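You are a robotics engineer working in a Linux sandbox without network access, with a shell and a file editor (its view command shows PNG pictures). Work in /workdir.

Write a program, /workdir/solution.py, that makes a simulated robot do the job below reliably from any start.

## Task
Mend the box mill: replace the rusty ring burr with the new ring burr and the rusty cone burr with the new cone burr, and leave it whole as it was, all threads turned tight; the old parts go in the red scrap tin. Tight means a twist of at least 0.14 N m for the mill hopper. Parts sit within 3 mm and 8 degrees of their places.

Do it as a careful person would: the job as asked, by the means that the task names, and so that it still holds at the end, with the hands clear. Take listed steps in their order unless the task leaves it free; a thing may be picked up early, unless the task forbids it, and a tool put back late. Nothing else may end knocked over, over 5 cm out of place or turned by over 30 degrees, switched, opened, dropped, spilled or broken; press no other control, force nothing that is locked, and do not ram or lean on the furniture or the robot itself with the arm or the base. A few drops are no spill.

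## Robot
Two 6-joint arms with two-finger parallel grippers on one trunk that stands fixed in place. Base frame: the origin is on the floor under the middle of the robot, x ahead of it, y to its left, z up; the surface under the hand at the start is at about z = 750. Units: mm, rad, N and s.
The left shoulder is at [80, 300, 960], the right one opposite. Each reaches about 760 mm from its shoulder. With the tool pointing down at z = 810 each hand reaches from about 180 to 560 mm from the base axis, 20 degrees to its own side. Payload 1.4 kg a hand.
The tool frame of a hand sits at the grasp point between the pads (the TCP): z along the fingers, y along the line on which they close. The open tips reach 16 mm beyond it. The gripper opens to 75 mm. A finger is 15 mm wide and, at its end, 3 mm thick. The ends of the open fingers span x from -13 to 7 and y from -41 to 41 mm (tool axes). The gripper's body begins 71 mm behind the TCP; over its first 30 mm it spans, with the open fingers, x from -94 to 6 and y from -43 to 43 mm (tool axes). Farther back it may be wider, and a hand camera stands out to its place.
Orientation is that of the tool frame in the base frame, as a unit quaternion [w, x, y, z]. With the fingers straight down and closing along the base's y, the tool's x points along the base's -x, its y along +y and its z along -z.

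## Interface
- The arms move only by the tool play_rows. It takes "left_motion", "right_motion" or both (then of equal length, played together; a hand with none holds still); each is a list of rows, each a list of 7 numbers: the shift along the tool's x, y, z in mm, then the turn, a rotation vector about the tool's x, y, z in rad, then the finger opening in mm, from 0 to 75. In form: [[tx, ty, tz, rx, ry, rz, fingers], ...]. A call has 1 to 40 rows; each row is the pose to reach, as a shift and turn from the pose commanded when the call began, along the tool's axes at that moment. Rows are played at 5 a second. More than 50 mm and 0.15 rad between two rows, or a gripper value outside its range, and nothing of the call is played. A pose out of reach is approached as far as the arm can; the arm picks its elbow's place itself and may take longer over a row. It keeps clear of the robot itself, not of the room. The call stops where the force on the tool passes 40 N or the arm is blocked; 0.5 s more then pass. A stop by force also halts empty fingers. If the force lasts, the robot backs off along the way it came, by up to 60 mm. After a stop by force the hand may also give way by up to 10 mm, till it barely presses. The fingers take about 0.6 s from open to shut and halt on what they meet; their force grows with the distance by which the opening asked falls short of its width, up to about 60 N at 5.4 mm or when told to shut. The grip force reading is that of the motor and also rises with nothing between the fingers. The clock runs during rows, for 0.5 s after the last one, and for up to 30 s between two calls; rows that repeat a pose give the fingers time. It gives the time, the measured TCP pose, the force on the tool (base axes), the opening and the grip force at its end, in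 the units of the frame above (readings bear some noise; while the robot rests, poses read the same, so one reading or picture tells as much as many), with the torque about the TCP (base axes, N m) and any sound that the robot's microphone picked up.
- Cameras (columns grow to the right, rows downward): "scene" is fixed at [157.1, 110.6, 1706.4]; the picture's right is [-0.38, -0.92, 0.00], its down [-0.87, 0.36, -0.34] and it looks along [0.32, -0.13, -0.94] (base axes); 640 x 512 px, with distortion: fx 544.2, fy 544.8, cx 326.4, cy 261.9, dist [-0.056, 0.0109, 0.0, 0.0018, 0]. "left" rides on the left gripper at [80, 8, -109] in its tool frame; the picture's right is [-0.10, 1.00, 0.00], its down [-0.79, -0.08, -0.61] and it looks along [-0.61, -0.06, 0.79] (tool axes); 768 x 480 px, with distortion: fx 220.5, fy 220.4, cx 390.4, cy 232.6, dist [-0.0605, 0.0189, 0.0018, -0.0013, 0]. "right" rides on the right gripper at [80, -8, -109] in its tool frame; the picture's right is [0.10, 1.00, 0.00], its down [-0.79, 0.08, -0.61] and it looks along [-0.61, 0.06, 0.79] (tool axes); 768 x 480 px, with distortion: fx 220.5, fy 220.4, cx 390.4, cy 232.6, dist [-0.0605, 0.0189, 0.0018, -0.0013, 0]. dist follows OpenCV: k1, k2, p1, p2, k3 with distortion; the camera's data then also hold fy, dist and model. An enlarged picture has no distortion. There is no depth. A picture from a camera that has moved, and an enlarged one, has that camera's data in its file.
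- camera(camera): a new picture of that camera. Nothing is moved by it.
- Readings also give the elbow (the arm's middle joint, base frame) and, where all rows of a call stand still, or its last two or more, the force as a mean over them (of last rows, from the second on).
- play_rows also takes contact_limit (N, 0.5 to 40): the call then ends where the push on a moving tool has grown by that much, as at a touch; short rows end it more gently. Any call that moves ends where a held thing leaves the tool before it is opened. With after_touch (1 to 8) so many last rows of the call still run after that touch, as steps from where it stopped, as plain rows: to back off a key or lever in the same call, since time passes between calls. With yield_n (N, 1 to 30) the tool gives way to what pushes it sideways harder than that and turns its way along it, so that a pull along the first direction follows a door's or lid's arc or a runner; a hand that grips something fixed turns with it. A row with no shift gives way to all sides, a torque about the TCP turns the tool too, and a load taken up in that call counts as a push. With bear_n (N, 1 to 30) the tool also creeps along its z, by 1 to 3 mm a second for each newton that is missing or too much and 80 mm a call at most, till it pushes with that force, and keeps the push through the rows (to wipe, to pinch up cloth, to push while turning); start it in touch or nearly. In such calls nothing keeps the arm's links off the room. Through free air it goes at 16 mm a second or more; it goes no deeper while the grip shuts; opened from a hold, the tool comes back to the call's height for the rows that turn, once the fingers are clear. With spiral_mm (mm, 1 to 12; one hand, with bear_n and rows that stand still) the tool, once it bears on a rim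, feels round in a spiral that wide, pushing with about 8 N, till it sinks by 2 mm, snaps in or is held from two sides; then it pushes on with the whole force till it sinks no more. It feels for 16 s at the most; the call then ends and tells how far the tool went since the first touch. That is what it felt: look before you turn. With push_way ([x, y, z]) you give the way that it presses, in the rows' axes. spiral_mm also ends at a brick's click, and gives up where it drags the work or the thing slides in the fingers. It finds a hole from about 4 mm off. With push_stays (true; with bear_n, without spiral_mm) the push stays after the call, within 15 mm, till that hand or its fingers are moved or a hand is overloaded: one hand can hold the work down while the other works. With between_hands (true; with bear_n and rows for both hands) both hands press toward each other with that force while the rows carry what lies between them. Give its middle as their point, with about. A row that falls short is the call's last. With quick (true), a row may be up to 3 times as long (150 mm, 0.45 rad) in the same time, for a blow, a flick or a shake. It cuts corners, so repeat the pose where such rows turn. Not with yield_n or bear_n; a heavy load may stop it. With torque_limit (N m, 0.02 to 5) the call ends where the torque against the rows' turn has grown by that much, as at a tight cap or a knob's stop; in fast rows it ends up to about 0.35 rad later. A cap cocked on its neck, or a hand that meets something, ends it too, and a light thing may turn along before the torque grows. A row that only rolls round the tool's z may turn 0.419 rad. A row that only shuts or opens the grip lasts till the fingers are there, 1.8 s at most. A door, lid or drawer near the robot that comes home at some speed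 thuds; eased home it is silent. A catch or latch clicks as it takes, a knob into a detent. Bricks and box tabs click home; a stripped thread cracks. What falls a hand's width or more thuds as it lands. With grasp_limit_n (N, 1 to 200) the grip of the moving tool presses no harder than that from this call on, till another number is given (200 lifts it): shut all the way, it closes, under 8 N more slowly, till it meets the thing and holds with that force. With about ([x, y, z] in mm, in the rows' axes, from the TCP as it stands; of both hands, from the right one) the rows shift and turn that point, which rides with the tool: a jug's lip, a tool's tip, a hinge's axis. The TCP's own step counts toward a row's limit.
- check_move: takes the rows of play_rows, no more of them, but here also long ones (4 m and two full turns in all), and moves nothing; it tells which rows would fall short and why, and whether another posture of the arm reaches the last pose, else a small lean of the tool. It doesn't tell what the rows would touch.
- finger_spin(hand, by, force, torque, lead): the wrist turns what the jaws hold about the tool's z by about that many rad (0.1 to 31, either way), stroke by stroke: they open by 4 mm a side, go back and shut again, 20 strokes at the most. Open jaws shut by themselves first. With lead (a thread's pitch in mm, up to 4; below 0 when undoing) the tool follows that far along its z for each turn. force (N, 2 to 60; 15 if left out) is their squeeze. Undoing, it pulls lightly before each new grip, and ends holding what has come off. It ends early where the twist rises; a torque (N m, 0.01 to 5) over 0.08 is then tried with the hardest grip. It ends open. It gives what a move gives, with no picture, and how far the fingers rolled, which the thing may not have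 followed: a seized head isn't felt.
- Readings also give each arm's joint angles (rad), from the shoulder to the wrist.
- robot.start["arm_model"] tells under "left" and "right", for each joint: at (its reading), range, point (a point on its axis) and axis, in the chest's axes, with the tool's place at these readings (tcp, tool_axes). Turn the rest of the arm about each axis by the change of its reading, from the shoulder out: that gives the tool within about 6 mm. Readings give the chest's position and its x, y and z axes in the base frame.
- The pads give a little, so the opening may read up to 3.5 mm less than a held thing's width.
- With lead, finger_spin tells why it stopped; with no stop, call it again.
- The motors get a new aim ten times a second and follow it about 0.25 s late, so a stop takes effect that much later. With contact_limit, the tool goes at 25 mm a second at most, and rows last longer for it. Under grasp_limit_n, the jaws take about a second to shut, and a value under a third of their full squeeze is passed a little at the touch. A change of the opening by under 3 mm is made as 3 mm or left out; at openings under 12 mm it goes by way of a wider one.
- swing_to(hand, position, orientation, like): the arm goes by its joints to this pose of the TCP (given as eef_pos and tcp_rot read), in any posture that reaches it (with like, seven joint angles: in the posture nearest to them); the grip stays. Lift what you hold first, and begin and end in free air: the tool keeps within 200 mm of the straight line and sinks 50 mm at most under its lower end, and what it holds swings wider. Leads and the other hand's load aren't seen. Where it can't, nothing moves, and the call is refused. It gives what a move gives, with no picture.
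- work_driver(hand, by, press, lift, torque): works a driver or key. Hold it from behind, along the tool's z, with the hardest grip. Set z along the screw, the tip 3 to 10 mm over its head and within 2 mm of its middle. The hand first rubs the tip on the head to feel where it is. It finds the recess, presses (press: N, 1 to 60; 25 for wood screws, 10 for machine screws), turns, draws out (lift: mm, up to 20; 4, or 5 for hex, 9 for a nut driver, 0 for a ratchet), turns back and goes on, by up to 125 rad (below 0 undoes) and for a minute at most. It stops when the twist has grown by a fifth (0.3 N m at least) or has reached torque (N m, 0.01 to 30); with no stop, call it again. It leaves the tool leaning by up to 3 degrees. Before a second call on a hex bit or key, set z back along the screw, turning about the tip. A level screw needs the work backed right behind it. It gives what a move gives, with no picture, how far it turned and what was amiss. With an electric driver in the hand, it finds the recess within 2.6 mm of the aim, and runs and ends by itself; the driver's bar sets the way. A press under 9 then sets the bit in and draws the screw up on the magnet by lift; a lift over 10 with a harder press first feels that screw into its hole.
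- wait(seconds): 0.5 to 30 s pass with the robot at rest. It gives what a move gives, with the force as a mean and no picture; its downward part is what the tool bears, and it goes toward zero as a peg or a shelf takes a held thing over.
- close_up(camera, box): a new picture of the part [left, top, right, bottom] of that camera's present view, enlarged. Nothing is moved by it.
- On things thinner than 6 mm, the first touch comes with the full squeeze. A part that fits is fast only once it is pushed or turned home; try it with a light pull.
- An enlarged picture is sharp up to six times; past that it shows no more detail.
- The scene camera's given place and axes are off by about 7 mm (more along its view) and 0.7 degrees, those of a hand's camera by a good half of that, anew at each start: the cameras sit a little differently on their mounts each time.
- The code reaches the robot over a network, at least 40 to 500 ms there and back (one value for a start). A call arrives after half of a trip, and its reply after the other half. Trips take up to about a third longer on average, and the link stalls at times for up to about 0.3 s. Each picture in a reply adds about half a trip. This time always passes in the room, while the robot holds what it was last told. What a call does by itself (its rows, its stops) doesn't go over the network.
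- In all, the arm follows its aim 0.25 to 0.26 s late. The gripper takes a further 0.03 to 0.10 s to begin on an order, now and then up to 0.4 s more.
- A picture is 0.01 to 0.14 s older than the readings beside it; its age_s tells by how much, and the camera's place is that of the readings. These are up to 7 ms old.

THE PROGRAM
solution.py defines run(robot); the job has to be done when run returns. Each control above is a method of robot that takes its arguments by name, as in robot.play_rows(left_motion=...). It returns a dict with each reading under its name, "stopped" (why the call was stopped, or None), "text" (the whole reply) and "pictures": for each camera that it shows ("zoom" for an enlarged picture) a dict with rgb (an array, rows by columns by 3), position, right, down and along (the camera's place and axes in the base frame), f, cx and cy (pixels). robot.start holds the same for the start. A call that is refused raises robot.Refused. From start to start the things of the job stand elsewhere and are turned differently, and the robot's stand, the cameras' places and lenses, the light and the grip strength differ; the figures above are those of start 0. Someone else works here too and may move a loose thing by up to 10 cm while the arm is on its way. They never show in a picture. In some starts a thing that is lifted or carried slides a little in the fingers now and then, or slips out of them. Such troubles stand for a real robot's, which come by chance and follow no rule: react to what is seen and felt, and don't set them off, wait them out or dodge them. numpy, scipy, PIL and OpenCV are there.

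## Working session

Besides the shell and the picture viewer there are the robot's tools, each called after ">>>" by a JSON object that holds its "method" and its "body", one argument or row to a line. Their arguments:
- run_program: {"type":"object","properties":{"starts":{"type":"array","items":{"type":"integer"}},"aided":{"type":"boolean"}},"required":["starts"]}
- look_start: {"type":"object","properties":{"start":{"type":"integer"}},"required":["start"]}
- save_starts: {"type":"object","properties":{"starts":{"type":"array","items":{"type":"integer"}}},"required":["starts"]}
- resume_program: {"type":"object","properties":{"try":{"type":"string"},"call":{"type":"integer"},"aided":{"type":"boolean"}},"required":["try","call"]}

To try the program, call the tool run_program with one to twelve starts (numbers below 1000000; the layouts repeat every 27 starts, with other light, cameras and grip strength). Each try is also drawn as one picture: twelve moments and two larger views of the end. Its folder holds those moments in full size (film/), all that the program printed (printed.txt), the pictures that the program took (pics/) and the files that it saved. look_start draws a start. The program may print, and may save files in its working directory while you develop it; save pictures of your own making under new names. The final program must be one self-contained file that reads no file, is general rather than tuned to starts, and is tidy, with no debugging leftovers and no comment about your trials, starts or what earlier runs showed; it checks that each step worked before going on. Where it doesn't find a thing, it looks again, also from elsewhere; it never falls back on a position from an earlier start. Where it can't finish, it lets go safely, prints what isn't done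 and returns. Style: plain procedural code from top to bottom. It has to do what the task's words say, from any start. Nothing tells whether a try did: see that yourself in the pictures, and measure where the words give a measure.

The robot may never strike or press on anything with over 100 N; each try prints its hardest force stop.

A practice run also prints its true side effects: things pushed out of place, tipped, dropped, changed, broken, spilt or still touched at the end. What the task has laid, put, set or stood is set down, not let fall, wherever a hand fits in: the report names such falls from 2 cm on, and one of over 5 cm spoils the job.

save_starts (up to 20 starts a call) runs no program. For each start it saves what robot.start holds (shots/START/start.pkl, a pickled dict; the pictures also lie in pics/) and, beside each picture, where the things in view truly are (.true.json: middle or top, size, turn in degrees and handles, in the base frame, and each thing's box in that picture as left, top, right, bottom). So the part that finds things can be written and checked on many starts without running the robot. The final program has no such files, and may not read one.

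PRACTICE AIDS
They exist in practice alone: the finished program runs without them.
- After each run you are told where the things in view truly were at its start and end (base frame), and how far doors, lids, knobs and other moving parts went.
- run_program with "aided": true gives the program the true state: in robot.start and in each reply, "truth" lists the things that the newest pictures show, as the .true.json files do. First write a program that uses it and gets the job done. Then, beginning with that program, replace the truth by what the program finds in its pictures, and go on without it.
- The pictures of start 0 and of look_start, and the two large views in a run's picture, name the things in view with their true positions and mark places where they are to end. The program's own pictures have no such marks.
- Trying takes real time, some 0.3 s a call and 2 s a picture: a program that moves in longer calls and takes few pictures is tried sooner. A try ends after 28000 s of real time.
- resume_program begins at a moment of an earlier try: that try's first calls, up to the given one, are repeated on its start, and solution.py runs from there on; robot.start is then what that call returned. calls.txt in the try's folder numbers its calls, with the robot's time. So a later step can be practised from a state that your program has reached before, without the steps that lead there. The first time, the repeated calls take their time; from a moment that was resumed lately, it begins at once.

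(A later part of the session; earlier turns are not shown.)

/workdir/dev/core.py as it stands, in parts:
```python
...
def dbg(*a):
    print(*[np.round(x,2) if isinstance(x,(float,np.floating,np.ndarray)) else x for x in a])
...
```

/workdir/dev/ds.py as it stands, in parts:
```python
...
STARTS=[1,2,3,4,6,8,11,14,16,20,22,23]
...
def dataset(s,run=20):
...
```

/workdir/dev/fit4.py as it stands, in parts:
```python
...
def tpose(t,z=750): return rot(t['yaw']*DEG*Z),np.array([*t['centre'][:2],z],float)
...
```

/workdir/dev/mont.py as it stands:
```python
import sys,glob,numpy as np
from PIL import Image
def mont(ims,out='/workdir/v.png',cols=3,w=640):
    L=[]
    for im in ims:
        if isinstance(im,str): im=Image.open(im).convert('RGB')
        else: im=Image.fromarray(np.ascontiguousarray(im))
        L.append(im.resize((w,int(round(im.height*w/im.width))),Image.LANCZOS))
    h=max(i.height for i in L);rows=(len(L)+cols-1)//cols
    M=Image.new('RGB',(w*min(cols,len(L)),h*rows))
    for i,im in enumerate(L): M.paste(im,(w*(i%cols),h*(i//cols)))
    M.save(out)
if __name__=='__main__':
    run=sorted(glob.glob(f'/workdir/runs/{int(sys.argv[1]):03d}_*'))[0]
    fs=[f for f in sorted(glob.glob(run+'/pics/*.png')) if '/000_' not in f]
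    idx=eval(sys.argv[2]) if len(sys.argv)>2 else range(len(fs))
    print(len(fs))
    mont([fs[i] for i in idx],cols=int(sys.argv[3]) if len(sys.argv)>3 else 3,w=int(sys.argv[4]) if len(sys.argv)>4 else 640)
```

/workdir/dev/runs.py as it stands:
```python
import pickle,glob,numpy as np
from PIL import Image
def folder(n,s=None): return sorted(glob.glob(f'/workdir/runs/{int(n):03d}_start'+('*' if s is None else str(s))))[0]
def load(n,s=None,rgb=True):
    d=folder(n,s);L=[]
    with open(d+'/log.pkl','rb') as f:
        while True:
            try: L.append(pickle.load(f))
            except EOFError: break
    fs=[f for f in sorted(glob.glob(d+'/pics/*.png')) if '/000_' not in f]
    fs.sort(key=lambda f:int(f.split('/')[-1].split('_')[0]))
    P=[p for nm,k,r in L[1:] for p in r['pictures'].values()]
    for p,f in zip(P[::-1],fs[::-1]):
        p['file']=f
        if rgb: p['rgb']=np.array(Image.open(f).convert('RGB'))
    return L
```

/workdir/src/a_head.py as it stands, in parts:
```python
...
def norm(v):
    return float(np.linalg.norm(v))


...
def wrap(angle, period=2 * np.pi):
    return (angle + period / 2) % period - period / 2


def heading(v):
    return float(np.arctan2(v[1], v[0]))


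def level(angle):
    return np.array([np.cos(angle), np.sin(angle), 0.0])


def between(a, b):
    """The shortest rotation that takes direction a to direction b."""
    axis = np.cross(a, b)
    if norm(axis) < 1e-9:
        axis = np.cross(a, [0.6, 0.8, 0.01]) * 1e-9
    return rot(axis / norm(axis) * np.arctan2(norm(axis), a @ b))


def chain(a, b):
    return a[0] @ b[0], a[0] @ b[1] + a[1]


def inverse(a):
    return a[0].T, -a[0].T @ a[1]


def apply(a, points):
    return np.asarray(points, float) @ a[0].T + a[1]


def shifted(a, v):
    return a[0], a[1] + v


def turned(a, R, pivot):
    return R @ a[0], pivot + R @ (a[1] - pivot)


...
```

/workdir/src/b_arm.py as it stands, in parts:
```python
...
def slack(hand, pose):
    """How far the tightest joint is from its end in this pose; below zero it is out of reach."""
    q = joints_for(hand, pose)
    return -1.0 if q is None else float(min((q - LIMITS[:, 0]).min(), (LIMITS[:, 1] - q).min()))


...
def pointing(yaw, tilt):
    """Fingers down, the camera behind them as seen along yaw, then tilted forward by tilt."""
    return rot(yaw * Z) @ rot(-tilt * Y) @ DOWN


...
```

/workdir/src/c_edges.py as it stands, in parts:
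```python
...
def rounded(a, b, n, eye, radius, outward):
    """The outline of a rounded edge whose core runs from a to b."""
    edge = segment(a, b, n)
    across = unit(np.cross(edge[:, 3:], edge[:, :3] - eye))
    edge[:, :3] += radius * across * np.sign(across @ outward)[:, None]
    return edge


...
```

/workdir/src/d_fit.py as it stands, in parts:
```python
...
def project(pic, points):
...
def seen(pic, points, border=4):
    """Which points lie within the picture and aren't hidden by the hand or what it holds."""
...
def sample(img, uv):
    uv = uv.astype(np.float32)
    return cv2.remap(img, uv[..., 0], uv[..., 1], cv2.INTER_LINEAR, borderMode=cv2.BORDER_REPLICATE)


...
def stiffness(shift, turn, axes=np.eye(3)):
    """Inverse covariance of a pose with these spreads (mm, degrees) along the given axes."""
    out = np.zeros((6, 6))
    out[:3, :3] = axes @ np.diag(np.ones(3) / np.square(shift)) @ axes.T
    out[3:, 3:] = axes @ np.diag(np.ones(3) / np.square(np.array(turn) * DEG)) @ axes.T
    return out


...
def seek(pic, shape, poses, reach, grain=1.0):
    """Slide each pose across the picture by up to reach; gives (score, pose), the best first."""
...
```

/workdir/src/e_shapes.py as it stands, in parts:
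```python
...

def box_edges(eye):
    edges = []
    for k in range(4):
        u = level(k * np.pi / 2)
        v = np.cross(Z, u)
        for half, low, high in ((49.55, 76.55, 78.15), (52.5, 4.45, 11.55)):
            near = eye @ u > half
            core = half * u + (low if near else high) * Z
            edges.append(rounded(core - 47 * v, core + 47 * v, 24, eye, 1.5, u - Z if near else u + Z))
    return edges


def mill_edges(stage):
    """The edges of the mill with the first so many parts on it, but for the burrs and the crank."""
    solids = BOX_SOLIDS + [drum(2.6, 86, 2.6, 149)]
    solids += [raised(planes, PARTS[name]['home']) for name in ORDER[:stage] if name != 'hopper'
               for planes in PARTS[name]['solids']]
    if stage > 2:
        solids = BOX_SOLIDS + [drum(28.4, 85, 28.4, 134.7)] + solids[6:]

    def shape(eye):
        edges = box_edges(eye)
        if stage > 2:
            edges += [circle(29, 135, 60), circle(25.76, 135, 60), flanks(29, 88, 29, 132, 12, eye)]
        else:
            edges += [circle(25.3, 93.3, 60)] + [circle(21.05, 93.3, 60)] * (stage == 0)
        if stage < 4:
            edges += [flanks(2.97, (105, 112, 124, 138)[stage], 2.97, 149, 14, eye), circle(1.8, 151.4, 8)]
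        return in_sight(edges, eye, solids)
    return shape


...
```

View /workdir/v.png

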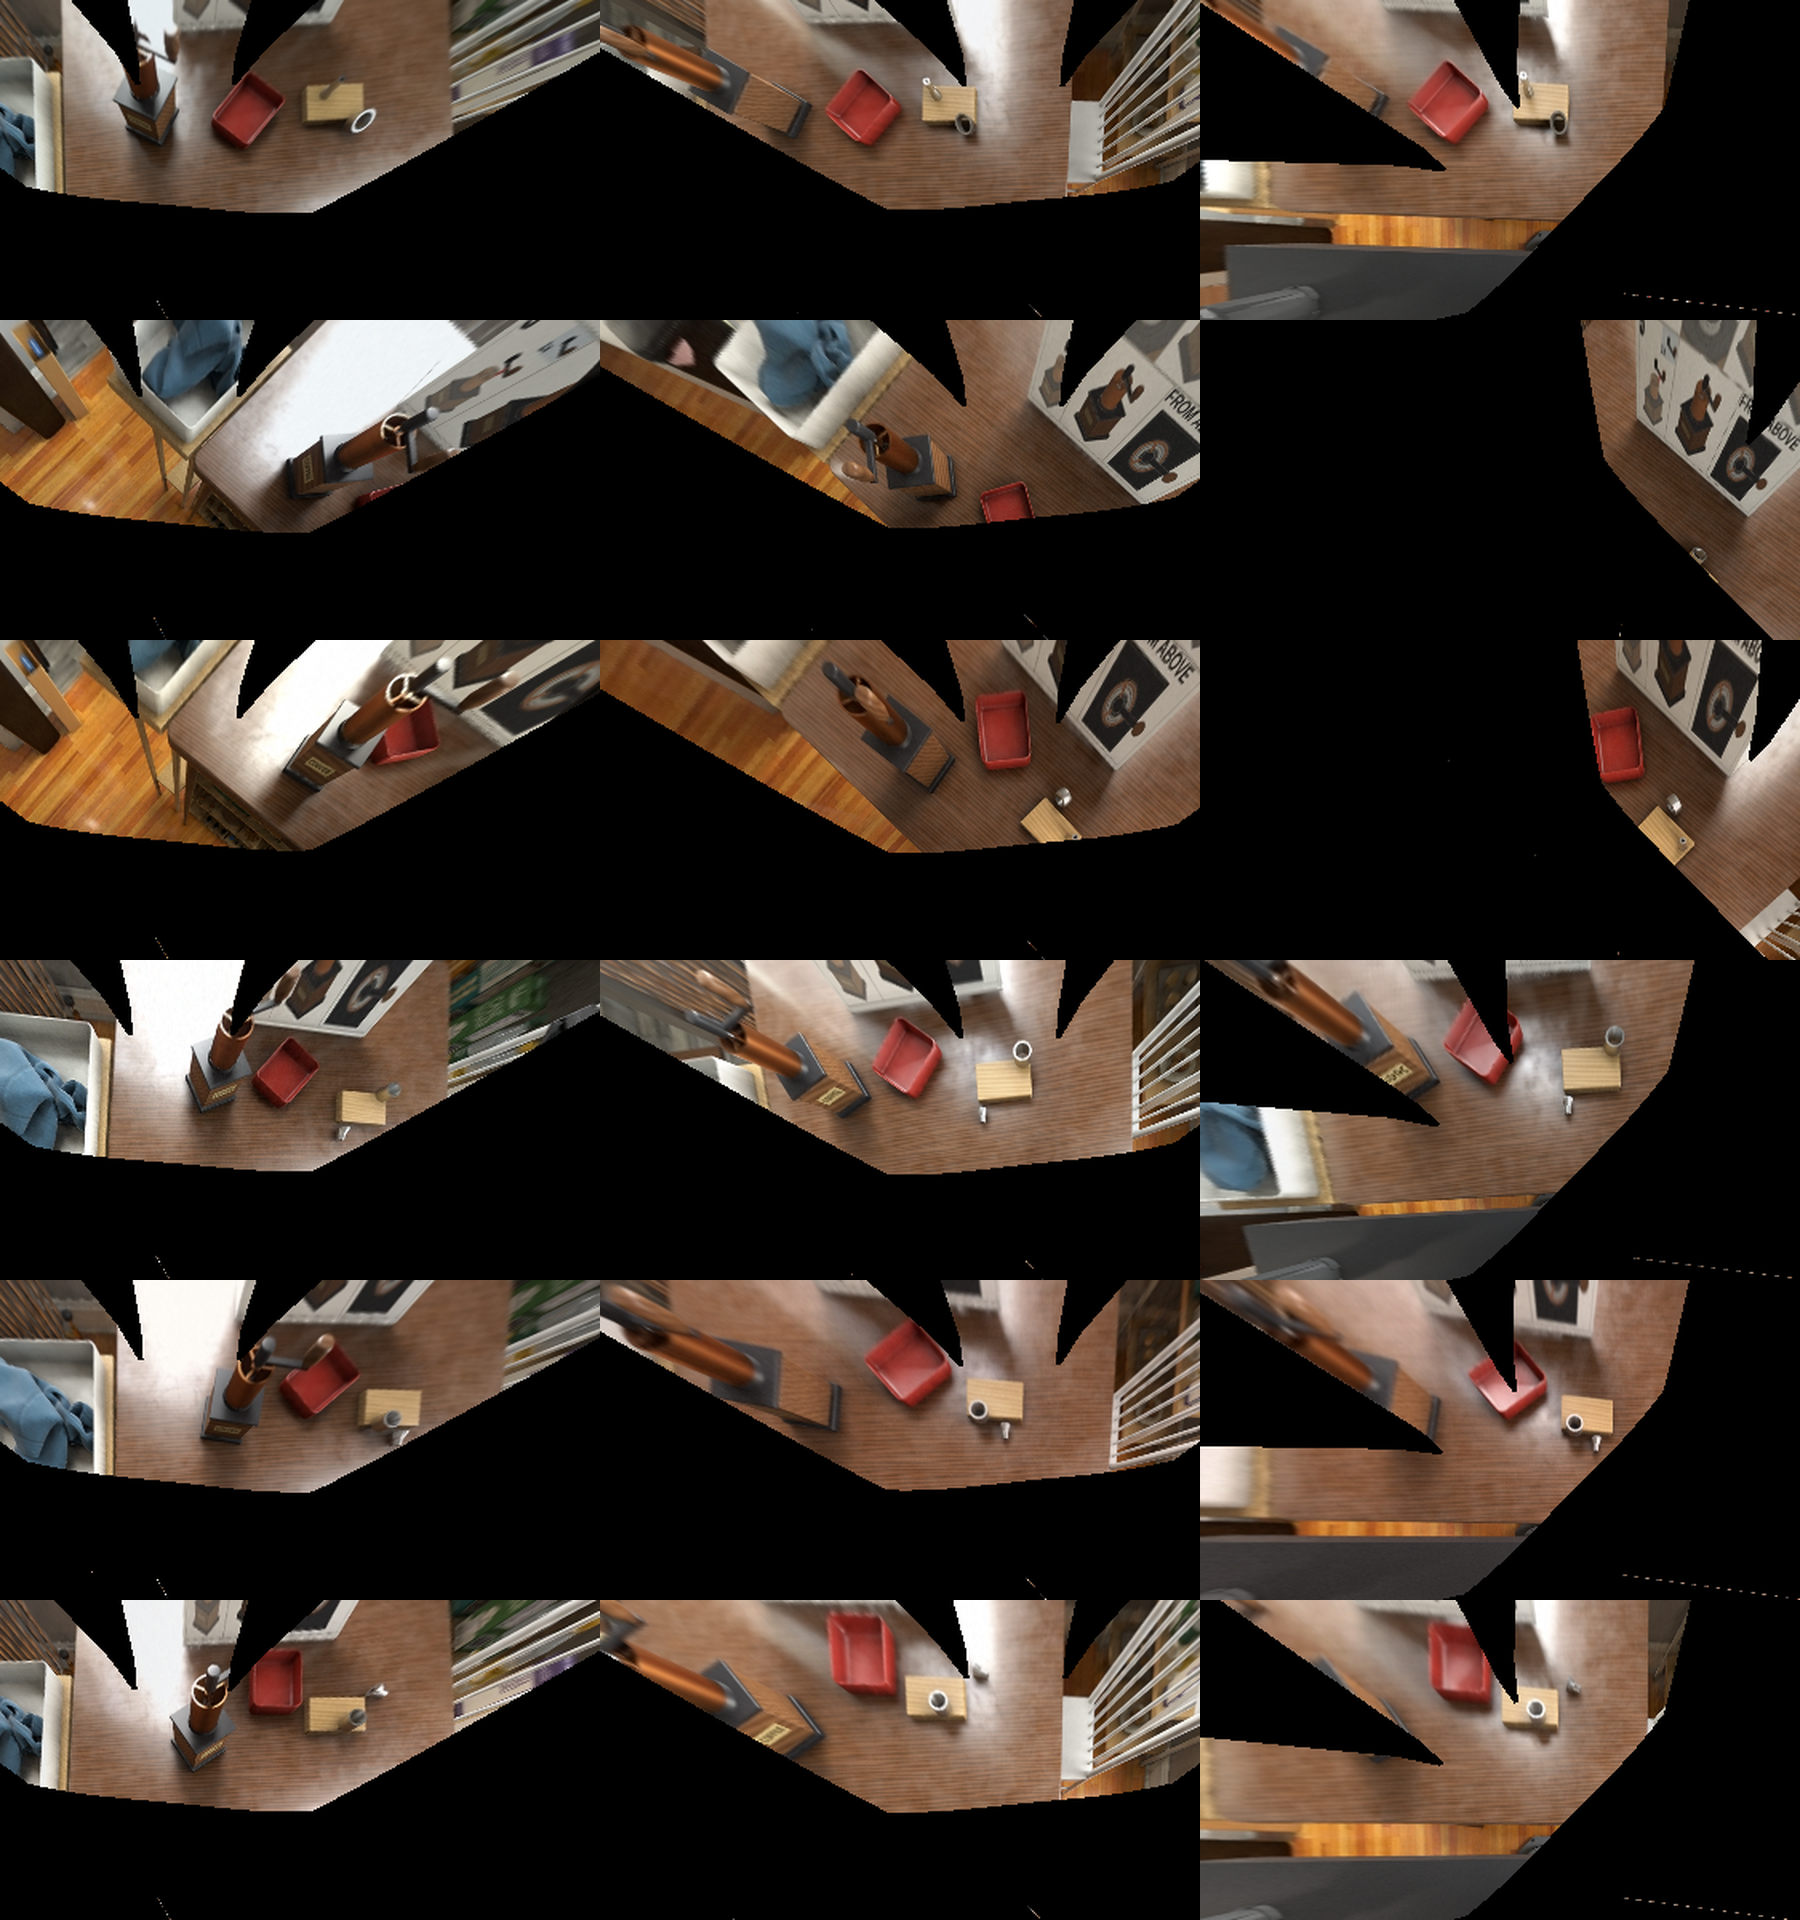

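```bash
cd /workdir; python - <<'E'
import re
s=open('src/e_shapes.py').read()
old=s[s.index("def box_edges(eye):"):s.index("def mill_edges(stage):")]
new='''def slab_edges(eye, length, width, low, high, radius, corner):
    """The outline of a flat box with rounded edges."""
    edges = []
    for k in range(4):
        u, v = level(k * np.pi / 2), level((k + 1) * np.pi / 2)
        half, span = np.roll([length / 2, width / 2], k)
        near = eye @ u > half
        core = (half - radius) * u + (low + radius if near else high - radius) * Z
        edges.append(rounded(core - (span - corner) * v, core + (span - corner) * v, 24, eye, radius, u - Z if near else u + Z))
    return np.vstack(edges)


def board_edges(eye):
    return slab_edges(eye, 140, 90, 0, 16, 2.5, 5)


def tin_edges(eye):
    return slab_edges(eye, 150, 120, 0, 28, 2.5, 16)


'''
s=s.replace(old,new).replace("        edges = box_edges(eye)\n","        edges = [slab_edges(eye, 102.1, 102.1, 75.05, 79.65, 1.5, 4), slab_edges(eye, 108, 108, 2.95, 13.05, 1.5, 7)]\n")
open('src/e_shapes.py','w').write(s)
E
cat > src/g_find.py <<'E'
# ---------------------------------------------------------------- finding the big things

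TABLE = 750.0
GRID = np.dstack([*np.mgrid[40:760:4, -720:720:4], np.zeros((180, 360))])


def top_view(pic, z):
    """The picture laid flat on the plane at height z: the shares of red, green and blue,
    the brightness against the usual, and what is in view."""
    points = (GRID + z * Z).reshape(-1, 3)
    rgb = sample(pic['rgb'].astype(np.float32), project(pic, points).reshape(180, 360, 2)) + 1
    in_view = seen(pic, points).reshape(180, 360)
    total = rgb.sum(2)
    return (*np.moveaxis(rgb, 2, 0) / total, total / np.median(total[in_view]), in_view)


def likely_places(pic, name, count=4):
    """Where a patch of the thing's colour stands out from its surroundings."""
    z = TABLE + {'tin': 14, 'board': 16, 'mill': 80}[name]
    r, g, b, light, in_view = top_view(pic, z)
    likeness = {'tin': (r - g - 1.5 * (g - b) - 0.05) / 0.15,
                'board': np.minimum((2 * g - r - b + 0.03) / 0.04, (g - b - 0.04) / 0.04) * (light - 0.7).clip(0, 0.4) / 0.4,
                'mill': np.minimum((b - r + 0.1) / 0.06, (1.5 - light) / 0.5)}[name].clip(0, 1) * in_view
    score = cv2.blur(likeness, (24, 24)) - cv2.blur(likeness, (48, 48))
    places = []
    for _ in range(count):
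        peak = GRID[np.unravel_index(score.argmax(), score.shape)]
        if score.max() > 0.1:
            places.append(peak + TABLE * Z)
        score[np.linalg.norm(GRID - peak, axis=2) < 70] = 0
    return places


def big_shape(name):
    return {'tin': tin_edges, 'board': board_edges}.get(name) or mill_edges(S['stage'])


def match(pic, shape, guesses, reach, prior, grain=1.5):
    """The best fit among the guesses, each slid by up to reach: pose, inverse covariance, score."""
    widths = grain * np.array([2, 2, 1.4, 1.4, 1, 0.7, 0.4, 0.3, 0.2, 0.2])
    fits = [fit([pic], shape, pose, prior, widths) for _, pose in seek(pic, shape, guesses, reach, grain)[:4]]
    return max(fits, key=lambda result: result[2])


def in_view(pic, shape, pose):
    """The share of the model's outline that the picture takes in."""
    return seen(pic, apply(pose, shape(apply(inverse(pose), pic['pose'][1]))[:, :3])).mean()


def spot_thing(pic, name):
    """The mill, the tin or the board in a wide picture, or None."""
    shape = big_shape(name)
    for place in likely_places(pic, name):
        ray = place - pic['pose'][1]
        guesses = [(rot(yaw * DEG * Z), place + depth * ray)
                   for yaw in range(0, 90 if name == 'mill' else 180, 9) for depth in (-0.08, 0, 0.08)]
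        pose, _, score = match(pic, shape, guesses, 45, stiffness(30, [3, 3, 6]), 2)
        dbg('  spot', name, place, score, pose[1], pose[0][:2, 2] / DEG, in_view(pic, shape, pose))
        if score > 0.7 and in_view(pic, shape, pose) > 0.7 and abs(pose[1][2] - TABLE) < 50 and pose[0][2, 2] > 0.98:
            return pose
    return None
E
cat > /tmp/a.py <<'E'
import sys,time; sys.path.insert(0,'/workdir/dev')
from ds import *
import core
core.dbg=lambda *a:LOG.append(a)
for s in STARTS:
    T,P=dataset(s);S['stage']=4
    for i in (0,1,3,4,5):
        o=f'{s:2d} {i} '
        for n,tn in (('mill','box mill'),('tin','red scrap tin'),('board','spares board')):
            LOG=[];t0=time.time();p=spot_thing(P[i],n);c=np.array(T[tn]['centre'][:2])
            sc=' '.join('%.2f%s'%(l[3],'*' if norm(l[4][:2]-c)<60 else '') for l in LOG)
            o+=f' | {n} '+('none    ' if p is None else '%3d %4d'%(norm(p[1][:2]-c),wrap(heading(p[0][:,0])-T[tn]['yaw']*DEG,np.pi/2 if n=='mill' else np.pi)/DEG))+f' [{sc:20s}]'
        print(o)
E
time python /tmp/a.py
```

```text
 1 0  | mill none     [0.31 0.50 0.49 0.42 ] | tin  30    1 [0.77*               ] | board none     [0.60 0.46 0.55 0.60 ]
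 1 1  | mill  19    0 [0.80*               ] | tin  14   -3 [0.83*               ] | board  10    2 [0.82*               ]
 1 3  | mill none     [0.24 0.30 0.35 0.19 ] | tin  17   -1 [0.97*               ] | board none     [0.62 0.62 0.77      ]
 1 4  | mill none     [0.46 0.34 0.53 0.45 ] | tin  12    0 [0.98*               ] | board   8    0 [0.72*               ]
 1 5  | mill none     [0.15 0.24 0.31 0.34 ] | tin none     [                    ] | board none     [                    ]
 2 0  | mill none     [0.43 0.51 0.62 0.54 ] | tin   5    2 [0.91*               ] | board  72    1 [0.87                ]
 2 1  | mill  37   -1 [0.80*               ] | tin  29   -1 [0.96*               ] | board  34    1 [0.91*               ]
 2 3  | mill none     [0.17 0.23 0.28 0.18 ] | tin   4    2 [0.95*               ] | board  46    0 [0.87*               ]
 2 4  | mill none     [0.25 0.58 0.39 0.21 ] | tin  20   -1 [0.98*               ] | board 626   -1 [0.85                ]
 2 5  | mill none     [0.36 0.44 0.47      ] | tin none     [                    ] | board none     [                    ]
 3 0  | mill none     [0.40 0.55 0.48 0.46 ] | tin  14    2 [0.96*               ] | board  86    4 [0.70                ]
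 3 1  | mill  28   -2 [0.51 0.73*          ] | tin  38   -2 [0.97*               ] | board  24   -2 [0.81*               ]
 3 3  | mill none     [0.30 0.19 0.31 0.20 ] | tin  35    4 [0.84*               ] | board none     [0.60* 0.82*         ]
 3 4  | mill none     [0.50 0.46 0.31 0.45 ] | tin  42   -3 [0.97*               ] | board  17   -4 [0.85*               ]
 3 5  | mill none     [0.40 0.27 0.50      ] | tin none     [                    ] | board none     [0.89 0.80*          ]
 4 0  | mill none     [0.48 0.44 0.55 0.44 ] | tin none     [0.62                ] | board none     [0.63 0.62 0.47 0.73 ]
 4 1  | mill none     [0.42 0.49 0.49 0.54 ] | tin none     [0.99* 0.71* 0.55*   ] | board none     [0.59 0.58 0.62 0.75 ]
 4 3  | mill none     [0.26 0.47 0.36 0.20 ] | tin  27    1 [0.92*               ] | board none     [0.53 0.82 0.59 0.60 ]
 4 4  | mill none     [0.53 0.27 0.40 0.43 ] | tin none     [0.92                ] | board 751   -6 [0.27 0.52 0.80      ]
 4 5  | mill none     [0.37 0.52 0.39 0.56 ] | tin none     [                    ] | board none     [                    ]
 6 0  | mill none     [0.48 0.33 0.57 0.46 ] | tin  19    3 [0.97*               ] | board  76    2 [0.84                ]
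 6 1  | mill none     [0.91* 0.51 0.42 0.37] | tin  29    0 [0.99*               ] | board  31    1 [0.90*               ]
 6 3  | mill none     [0.28 0.23 0.31 0.32 ] | tin   7    2 [0.97*               ] | board  56    1 [0.92*               ]
 6 4  | mill none     [0.56 0.31 0.46 0.27 ] | tin  76    0 [0.92                ] | board  23   -1 [0.89*               ]
 6 5  | mill none     [0.52 0.36           ] | tin none     [                    ] | board none     [0.23 0.90*          ]
 8 0  | mill none     [0.46 0.42 0.44 0.44 ] | tin none     [0.69 0.64 0.80      ] | board none     [0.68 0.66 0.53 0.69 ]
 8 1  | mill  19    0 [0.45 0.46 0.78*     ] | tin  18   -1 [0.99*               ] | board 612  -88 [0.95* 0.87          ]
 8 3  | mill none     [0.22 0.54 0.24 0.45 ] | tin  26  -84 [0.72*               ] | board  90    1 [0.86                ]
 8 4  | mill none     [0.23 0.49 0.22 0.35 ] | tin  25    0 [0.94 0.98*          ] | board 909  -85 [0.73                ]
 8 5  | mill none     [0.45 0.38           ] | tin  34    0 [0.99*               ] | board  33    0 [0.98*               ]
11 0  | mill   8    2 [0.45 0.47 0.46 0.75*] | tin  29    1 [0.85*               ] | board  71    2 [0.93                ]
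11 1  | mill none     [0.43 0.44 0.58 0.40 ] | tin   7    1 [0.95*               ] | board  42    0 [0.83*               ]
11 3  | mill none     [0.33 0.32 0.26 0.37 ] | tin  13    2 [0.84*               ] | board  61    1 [0.95                ]
11 4  | mill none     [0.54 0.31 0.46 0.55 ] | tin  68   -1 [0.98                ] | board   3    0 [0.73*               ]
11 5  | mill none     [0.28                ] | tin none     [                    ] | board none     [                    ]
14 0  | mill none     [0.35 0.39 0.51 0.50 ] | tin  24   -2 [0.85*               ] | board none     [0.66* 0.59* 0.53 0.62]
14 1  | mill  22    3 [0.63 0.82*          ] | tin   6    2 [0.96*               ] | board  24    4 [0.88*               ]
14 3  | mill none     [0.23 0.18 0.36 0.30 ] | tin   9   -2 [0.93*               ] | board 363   10 [0.90* 0.65 0.72     ]
14 4  | mill none     [0.50 0.34 0.45 0.30 ] | tin  32    4 [0.94 0.95*          ] | board  44    2 [0.85*               ]
14 5  | mill none     [0.36 0.14 0.30 0.20 ] | tin none     [                    ] | board none     [0.84 0.42           ]
16 0  | mill none     [0.35 0.46 0.33 0.49 ] | tin  55    0 [0.77*               ] | board  78    0 [0.83                ]
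16 1  | mill  21   -1 [0.75*               ] | tin  58   -2 [0.88*               ] | board  21    0 [0.87*               ]
16 3  | mill none     [0.20 0.33 0.43 0.47 ] | tin  30    0 [0.92* 0.97 0.97 0.92*] | board none     [0.93 0.93*          ]
16 4  | mill none     [0.48 0.47 0.29 0.79*] | tin  29   -2 [0.87 0.94*          ] | board  28   -1 [0.78*               ]
16 5  | mill none     [0.46 0.33           ] | tin none     [                    ] | board none     [0.91*               ]
20 0  | mill none     [0.34 0.41 0.41 0.57 ] | tin   8    2 [0.97*               ] | board  71    2 [0.88                ]
20 1  | mill  18    2 [0.81*               ] | tin   7    2 [0.94*               ] | board  20    5 [0.81*               ]
20 3  | mill none     [0.29 0.27 0.33 0.28 ] | tin   2    2 [0.95*               ] | board  50    1 [0.90*               ]
20 4  | mill none     [0.54 0.31 0.45 0.54 ] | tin  42    1 [0.96*               ] | board  29    2 [0.86*               ]
20 5  | mill none     [0.21 0.20 0.43      ] | tin none     [                    ] | board none     [                    ]
22 0  | mill none     [0.36 0.35 0.48 0.42 ] | tin  16    2 [0.96*               ] | board  67    4 [0.88                ]
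22 1  | mill  26    2 [0.77*               ] | tin  11    2 [0.99*               ] | board   4    3 [0.91*               ]
22 3  | mill none     [0.31 0.21 0.22 0.30 ] | tin   7    2 [0.94*               ] | board none     [0.87*               ]
22 4  | mill none     [0.58 0.24 0.42 0.43 ] | tin   8    2 [0.98*               ] | board  12    2 [0.87*               ]
22 5  | mill none     [0.28 0.17           ] | tin none     [                    ] | board none     [                    ]
23 0  | mill  13   -1 [0.27 0.49 0.82*     ] | tin  23   -1 [0.97*               ] | board  68   -1 [0.87                ]
23 1  | mill none     [0.85* 0.47 0.45 0.41] | tin  42    0 [0.95*               ] | board  29    3 [0.88*               ]
23 3  | mill none     [0.21 0.14 0.18 0.23 ] | tin  23    0 [0.73*               ] | board  37   -3 [0.91*               ]
23 4  | mill none     [0.46 0.25 0.21 0.37 ] | tin  34    0 [0.98*               ] | board 686    0 [0.78                ]
23 5  | mill none     [0.31 0.38 0.42 0.18 ] | tin none     [                    ] | board none     [                    ]
real	2m4.179s
user	2m28.755s
sys	0m0.790s
```

```bash
cd /workdir/dev; cat > /tmp/a.py <<'E'
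import sys,time; sys.path.insert(0,'/workdir/dev')
from core import *
S['offsets']={h:np.zeros(6) for h in SIDE}
for t in (0,10,20,30,40):
    print('tilt',t)
    for z in (1150,1100,1050,1000,950):
        print(z,' '.join('%5.2f'%slack('left',(pointing(0,t*DEG),np.array([60+r,300,z]))) for r in range(140,500,40)))
print(list(range(140,500,40)))
E
python /tmp/a.py
cat > /tmp/b.py <<'E'
import sys,time; sys.path.insert(0,'/workdir/dev')
from ds import *
import core
for s in STARTS:
    T,P=dataset(s);S['stage']=4;c=np.array(T['box mill']['centre'][:2]);o=f'{s:2d} '
    for i in (0,1):
        t0=time.time();pic=P[i];sh=mill_edges(4)
        tiles=[p+TABLE*Z for p in GRID[::18,::18].reshape(-1,3) if 250<norm(p-[60,SIDE[pic['cam']]*300,0])<600]
        tiles=[p for p in tiles if seen(pic,p+np.array([[0,0,0],[0,0,80]])).all()]
        g=[(rot(a*DEG*Z),p) for p in tiles for a in range(0,90,10)]
        c_=seek(pic,sh,g,45,2.5)
        c_=[x for x in c_[:40] if in_view(pic,sh,x[1])>.6]
        f=[fit([pic],sh,p,stiffness(30,[3,3,6]),2*np.array([3,2, 2, 1.4, 1.4, 1, 0.7, 0.4, 0.3, 0.2, 0.2])) for _,p in c_[:8]]
        o+=f'\n    {i} {len(g)} {time.time()-t0:.1f}s '+' '.join('%.2f/%.2f%s'%(a[0],b[2],'*' if norm(b[0][1][:2]-c)<60 else ' ') for a,b in zip(c_,f))
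    print(o)
E
python /tmp/b.py
```

```text
tilt 0
1150 -0.52 -0.52 -0.55 -0.73 -1.00 -1.00 -1.00 -1.00 -1.00
1100 -0.30 -0.28 -0.28 -0.31 -0.40 -1.00 -1.00 -1.00 -1.00
1050 -0.11 -0.07 -0.06 -0.08 -0.12 -0.21 -1.00 -1.00 -1.00
1000  0.08  0.12  0.14  0.13  0.10  0.03 -0.09 -1.00 -1.00
950  0.28  0.32  0.34  0.33  0.30  0.24  0.15 -0.02 -1.00
tilt 10
1150 -0.40 -0.37 -0.36 -0.40 -1.00 -1.00 -1.00 -1.00 -1.00
1100 -0.19 -0.15 -0.12 -0.12 -0.15 -0.25 -1.00 -1.00 -1.00
1050 -0.01  0.05  0.08  0.10  0.08  0.04 -0.06 -1.00 -1.00
1000  0.17  0.24  0.28  0.30  0.29  0.26  0.20  0.08 -1.00
950  0.36  0.43  0.48  0.50  0.49  0.46  0.40  0.31  0.15
tilt 20
1150 -0.26 -0.21 -0.18 -0.17 -0.20 -0.33 -1.00 -1.00 -1.00
1100 -0.07 -0.01  0.04  0.07  0.07  0.04 -0.04 -1.00 -1.00
1050  0.10  0.17  0.23  0.27  0.29  0.27  0.23  0.15 -1.00
1000  0.26  0.35  0.42  0.47  0.49  0.48  0.45  0.39  0.28
950  0.43  0.54  0.62  0.66  0.68  0.68  0.65  0.59  0.51
tilt 30
1150 -0.12 -0.05  0.01  0.05  0.06  0.04 -0.03 -1.00 -1.00
1100  0.05  0.13  0.20  0.26  0.29  0.29  0.27  0.21 -0.00
1050  0.20  0.30  0.39  0.45  0.49  0.50  0.50  0.46  0.38
1000  0.35  0.47  0.57  0.64  0.68  0.70  0.70  0.67  0.61
950  0.50  0.61  0.68  0.77  0.88  0.90  0.90  0.87  0.81
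tilt 40
1150  0.03  0.12  0.20  0.26  0.30  0.32  0.31  0.27  0.11
1100  0.17  0.28  0.37  0.45  0.50  0.53  0.54  0.53  0.48
1050  0.31  0.43  0.54  0.63  0.69  0.73  0.75  0.74  0.71
1000  0.43  0.58  0.71  0.81  0.88  0.93  0.95  0.94  0.91
950  0.41  0.49  0.54  0.61  0.71  0.83  0.97  1.13  1.11
[140, 180, 220, 260, 300, 340, 380, 420, 460]
 1 
    0 423 2.0s 0.48/0.74* 0.41/0.74* 0.40/0.74* 0.36/0.51* 0.34/0.47* 0.31/0.35* 0.31/0.44  0.31/0.41*
    1 441 1.8s 0.33/0.45  0.32/0.37  0.32/0.37  0.31/0.44  0.30/0.36  0.30/0.25  0.30/0.36  0.30/0.39 
 2 
    0 423 2.2s 0.44/0.67* 0.41/0.72* 0.34/0.66* 0.34/0.63* 0.32/0.42  0.32/0.38  0.32/0.44  0.32/0.72*
    1 423 1.9s 0.36/0.49  0.30/0.43  0.30/0.36  0.30/0.42  0.28/0.47  0.28/0.36  0.28/0.43  0.27/0.38 
 3 
    0 414 1.7s 0.49/0.77* 0.42/0.78* 0.42/0.59* 0.38/0.55* 0.37/0.56* 0.36/0.59* 0.35/0.56* 0.33/0.34 
    1 450 2.2s 0.31/0.40  0.30/0.47  0.30/0.37  0.30/0.47  0.30/0.36  0.29/0.34  0.29/0.35  0.29/0.35 
 4 
    0 432 2.2s 0.40/0.70* 0.39/0.70* 0.39/0.52* 0.38/0.51* 0.37/0.45* 0.35/0.70* 0.34/0.72* 0.33/0.40*
    1 423 2.3s 0.46/0.79* 0.43/0.79* 0.39/0.79* 0.36/0.50* 0.35/0.50* 0.34/0.79* 0.33/0.47  0.32/0.35 
 6 
    0 423 2.1s 0.46/0.73* 0.46/0.73* 0.38/0.73* 0.33/0.73* 0.31/0.41* 0.31/0.44  0.30/0.44  0.29/0.38*
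    1 441 1.7s 0.36/0.40  0.35/0.37  0.35/0.39  0.33/0.40  0.32/0.42  0.31/0.35  0.31/0.36  0.31/0.39 
 8 
    0 423 1.6s 0.46/0.78* 0.39/0.78* 0.39/0.76* 0.39/0.78* 0.39/0.78* 0.35/0.78* 0.35/0.78* 0.32/0.36 
    1 441 1.6s 0.47/0.78* 0.42/0.78* 0.37/0.49* 0.36/0.39  0.36/0.78* 0.36/0.49* 0.35/0.41  0.34/0.49*
11 
    0 414 1.5s 0.41/0.75* 0.35/0.75* 0.35/0.46* 0.33/0.44* 0.32/0.41  0.31/0.45* 0.31/0.38  0.31/0.45*
    1 414 1.5s 0.40/0.40  0.33/0.32  0.32/0.29  0.32/0.39  0.31/0.43  0.31/0.44  0.30/0.32  0.28/0.46 
14 
    0 423 1.6s 0.51/0.70* 0.51/0.70* 0.47/0.70* 0.47/0.63* 0.46/0.63* 0.43/0.70* 0.39/0.50* 0.38/0.49*
    1 441 1.9s 0.31/0.43  0.31/0.47  0.30/0.44  0.30/0.41  0.30/0.36  0.30/0.38  0.30/0.34  0.29/0.33 
16 
    0 423 1.6s 0.53/0.76* 0.50/0.76* 0.47/0.76* 0.44/0.76* 0.40/0.76* 0.39/0.76* 0.37/0.47* 0.36/0.43*
    1 423 1.6s 0.30/0.43  0.30/0.30  0.30/0.34  0.30/0.47  0.30/0.36  0.30/0.47  0.29/0.36  0.29/0.31 
20 
    0 414 2.1s 0.44/0.71* 0.38/0.56* 0.36/0.50* 0.35/0.71* 0.35/0.71* 0.35/0.48* 0.32/0.71* 0.32/0.44*
    1 450 2.2s 0.33/0.44  0.33/0.42  0.32/0.33  0.31/0.40  0.30/0.40  0.30/0.31  0.30/0.37  0.30/0.40 
22 
    0 423 2.1s 0.40/0.45* 0.40/0.57* 0.39/0.56* 0.38/0.57* 0.37/0.61* 0.35/0.56* 0.33/0.44* 0.33/0.57*
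    1 441 2.1s 0.34/0.32  0.33/0.34  0.32/0.34  0.32/0.42  0.30/0.28  0.30/0.41  0.30/0.36  0.30/0.40 
23 
    0 423 2.1s 0.53/0.82* 0.50/0.62* 0.50/0.76* 0.46/0.82* 0.42/0.82* 0.42/0.82* 0.41/0.57* 0.39/0.55*
    1 441 2.1s 0.34/0.30  0.33/0.39  0.33/0.52  0.32/0.33  0.32/0.40  0.32/0.39  0.31/0.54  0.31/0.38 
```

```bash
cd /workdir/dev; cat > fit5.py <<'E'
import sys,time; sys.path.insert(0,'/workdir/dev')
from ds import *
from fit4 import tpose
def anchored(s):
    T,P=dataset(s);M=tpose(T['spares board']);out=[];corr=IDENTITY
    for i in range(6,15):
        pic=P[i]
        if i<11:
            g=[turned(shifted(M,Z*dz),rot(Z*a*DEG),M[1]) for a in(-4,0,4) for dz in(-15,0,15)]
            Q,_,sc=match(pic,board_edges,g,35,stiffness(30,5))
            if sc>.75 or s==4: corr=chain(M,inverse(Q))
            else: continue
        pic['pose']=chain(corr,pic['pose']);pic['blockers']=[(chain(corr,f),sl) for f,sl in pic['blockers']];pic['i']=i;out.append(pic)
    return T,M,out
def axis_pose(axis,centre,name):
    return between(Z,axis),centre-axis*PARTS[name]['height']/2
def rests(name,p,B):
    h=PARTS[name]['height'];local=apply(inverse(B),p);out=[]
    d=np.abs(local[:2])-[70,45]
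    if d.max()<20: out.append((np.eye(3),np.array([p[0],p[1],766.])))
    if d.max()>-10:
        out.append((np.eye(3),np.array([p[0],p[1],750.])))
        tilt,z={'ring':(90,20.75),'cone':(96.3,9.7)}[name]
        for yaw in range(0,360,20):
            out.append(axis_pose(rot(yaw*DEG*Z)@rot(tilt*DEG*Y)@Z,np.array([p[0],p[1],750+z]),name))
    if name=='ring' and -25<d.max()<35:
        for yaw in range(0,360,30):
            if level(yaw*DEG)@(p-B[1])>0: out.append(axis_pose(rot(yaw*DEG*Z)@rot(38*DEG*Y)@Z,np.array([p[0],p[1],770.5]),name))
    return out
if __name__=='__main__':
  for s in STARTS:
    T,B,P=anchored(s);V=[p for p in P if p['i']<11]
    for name in('ring','cone'):
        t0=time.time();c=np.array(T[f'new {name} burr']['centre'],float);sh=PARTS[name]['edges'];mid=lambda p:apply(p,PARTS[name]['height']/2*Z)
        g=[q for x in range(-160,161,40) for y in range(-120,121,40) for q in rests(name,apply(B,[x,y,0]),B)]
        o=f"{s} {name} t{T[f'new {name} burr']['tilt']} n={len(g)}"
        for pic in V[1:3]:
            f=seek(pic,sh,[q for q in g if seen(pic,mid(q)[None])[0]],24,1.0);d=[]
            for sc,q in f:
                if all(norm(mid(q)-mid(e[1]))>15 for e in d): d.append((sc,q))
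                if len(d)==5: break
            o+=f'\n    {pic["i"]} '+' '.join('%.2f%s'%(a,'*(%d,%2d)'%(norm(mid(q)-c),np.arccos(q[0][2,2])/DEG) if norm(mid(q)-c)<25 else '') for a,q in d)
        print(o,'%.1f'%(time.time()-t0))
E
python fit5.py
```

```text
1 ring t0 n=1226
    7 0.55 0.52*(18, 0) 0.45 0.39*(14, 0) 0.39
    8 0.67 0.54 0.53*(1, 0) 0.53 0.51 3.6
1 cone t0 n=1155
    7 0.52*(0, 0) 0.51 0.49*(22, 0) 0.48 0.46
    8 0.52 0.49 0.48 0.48 0.47 2.9
2 ring t34 n=1226
    7 0.61 0.48*(9,38) 0.45 0.36 0.36
    8 0.61 0.57 0.53 0.49 0.48 4.4
2 cone t0 n=1155
    7 0.50*(19, 0) 0.48*(13, 0) 0.44 0.42 0.42
    8 0.53 0.51 0.51*(8, 0) 0.51 0.51 3.5
3 ring t0 n=1226
    7 0.48*(19, 0) 0.37 0.35 0.34 0.31*(7, 0)
    8 0.50*(2, 0) 0.50 0.48 0.44*(18, 0) 0.42 3.3
3 cone t0 n=1155
    7 0.54*(17, 0) 0.44*(19, 0) 0.44 0.42 0.38
    8 0.54 0.52 0.48 0.47 0.46 2.5
4 ring t41 n=1232
    7 0.44 0.39 0.36 0.35*(6,38) 0.33
    8 0.48 0.43 0.42 0.41 0.40 3.9
4 cone t0 n=1155
    7 0.46*(12, 0) 0.44 0.43*(19, 0) 0.39*(22,96) 0.38
    8 0.53 0.52 0.51 0.44*(17, 0) 0.44 3.5
6 ring t0 n=1226
    7 0.59*(3, 0) 0.50 0.45 0.41 0.40
    8 0.53 0.48 0.44 0.44 0.42*(6, 0) 4.5
6 cone t97 n=1155
    7 0.46*(2,96) 0.44 0.41 0.41 0.39
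    8 0.58 0.56 0.52 0.51 0.51*(16,96) 2.9
8 ring t90 n=1226
    7 0.46 0.43 0.41*(6,90) 0.37 0.36
    8 0.62 0.60 0.58 0.47 0.43 3.0
8 cone t0 n=1155
    7 0.50*(13, 0) 0.49*(18, 0) 0.46 0.44 0.43
    8 0.52 0.51 0.50 0.48 0.46 3.0
11 ring t40 n=1226
    7 0.45*(13,38) 0.44 0.39 0.38*(22,38) 0.38
    8 0.55*(1,38) 0.44 0.43 0.38 0.38 3.6
11 cone t97 n=1155
    7 0.45 0.43 0.43 0.43*(8,96) 0.42
    8 0.49*(19,96) 0.48 0.48 0.48*(23,96) 0.45 2.9
14 ring t0 n=1226
    7 0.54*(1, 0) 0.48*(18, 0) 0.44*(15,89) 0.43 0.42
    8 0.51*(12,38) 0.49 0.45 0.44 0.44 3.8
14 cone t97 n=1155
    7 0.42 0.38 0.37 0.37 0.37
    8 0.49 0.47 0.47 0.42 0.42 2.9
16 ring t0 n=1226
    7 0.53*(4, 0) 0.45 0.43 0.36 0.33
    8 0.57 0.55 0.46*(4, 0) 0.46 0.45 4.6
16 cone t97 n=1155
    7 0.45 0.39 0.39 0.37 0.36
    8 0.51 0.48*(19,96) 0.48 0.45 0.45 3.6
20 ring t0 n=1226
    7 0.53 0.49*(12, 0) 0.44 0.40 0.40
    8 0.53 0.52*(1, 0) 0.51 0.47 0.46 4.5
20 cone t97 n=1155
    7 0.41*(11,96) 0.40 0.40 0.40 0.39
    8 0.53 0.50 0.48 0.47*(18,96) 0.46*(21,96) 3.9
22 ring t90 n=1226
    7 0.43*(10,90) 0.39*(19,90) 0.37 0.36 0.36
    8 0.49 0.47 0.42 0.42 0.42 3.4
22 cone t0 n=1155
    7 0.45*(21, 0) 0.45 0.43 0.42 0.39
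    8 0.49*(7, 0) 0.42 0.42 0.41 0.41 2.7
23 ring t0 n=1226
    8 0.63 0.63 0.62 0.61 0.61
    9 0.41 0.40*(6,38) 0.40 0.39 0.38*(15,89) 3.2
23 cone t97 n=1155
    8 0.54 0.52 0.50 0.47 0.46
    9 0.43 0.43 0.42 0.40 0.40 2.5
```

```bash
cd /workdir/dev; cat > /tmp/a.py <<'E'
import sys,time; sys.path.insert(0,'/workdir/dev')
from fit5 import *
ims=[]
for s in (2,6,8,14,20,23):
    T,B,P=anchored(s);V=[p for p in P if p['i']<11][:4]
    G=np.dstack([*np.mgrid[-140:140,-170:170],np.zeros((280,340))])+B[1]+22*Z
    for pic in V[1:4]:
        rgb=cv2.GaussianBlur(pic['rgb'].astype(np.float32),(0,0),.8)+8;w=(rgb[...,0]-rgb[...,2])/rgb.sum(2)
        uv=project(pic,G.reshape(-1,3)).reshape(280,340,2);ok=seen(pic,G.reshape(-1,3)).reshape(280,340)
        t=sample(w,uv);bh=cv2.morphologyEx(t,cv2.MORPH_BLACKHAT,cv2.getStructuringElement(cv2.MORPH_ELLIPSE,(25,25)))*ok
        ims+=[(sample(pic['rgb'],uv)*ok[...,None]).astype(np.uint8),np.dstack([(bh*1500).clip(0,255)]*3).astype(np.uint8)]
mont(ims,cols=6,w=320)
E
python /tmp/a.py
```

```text
(no output)
```

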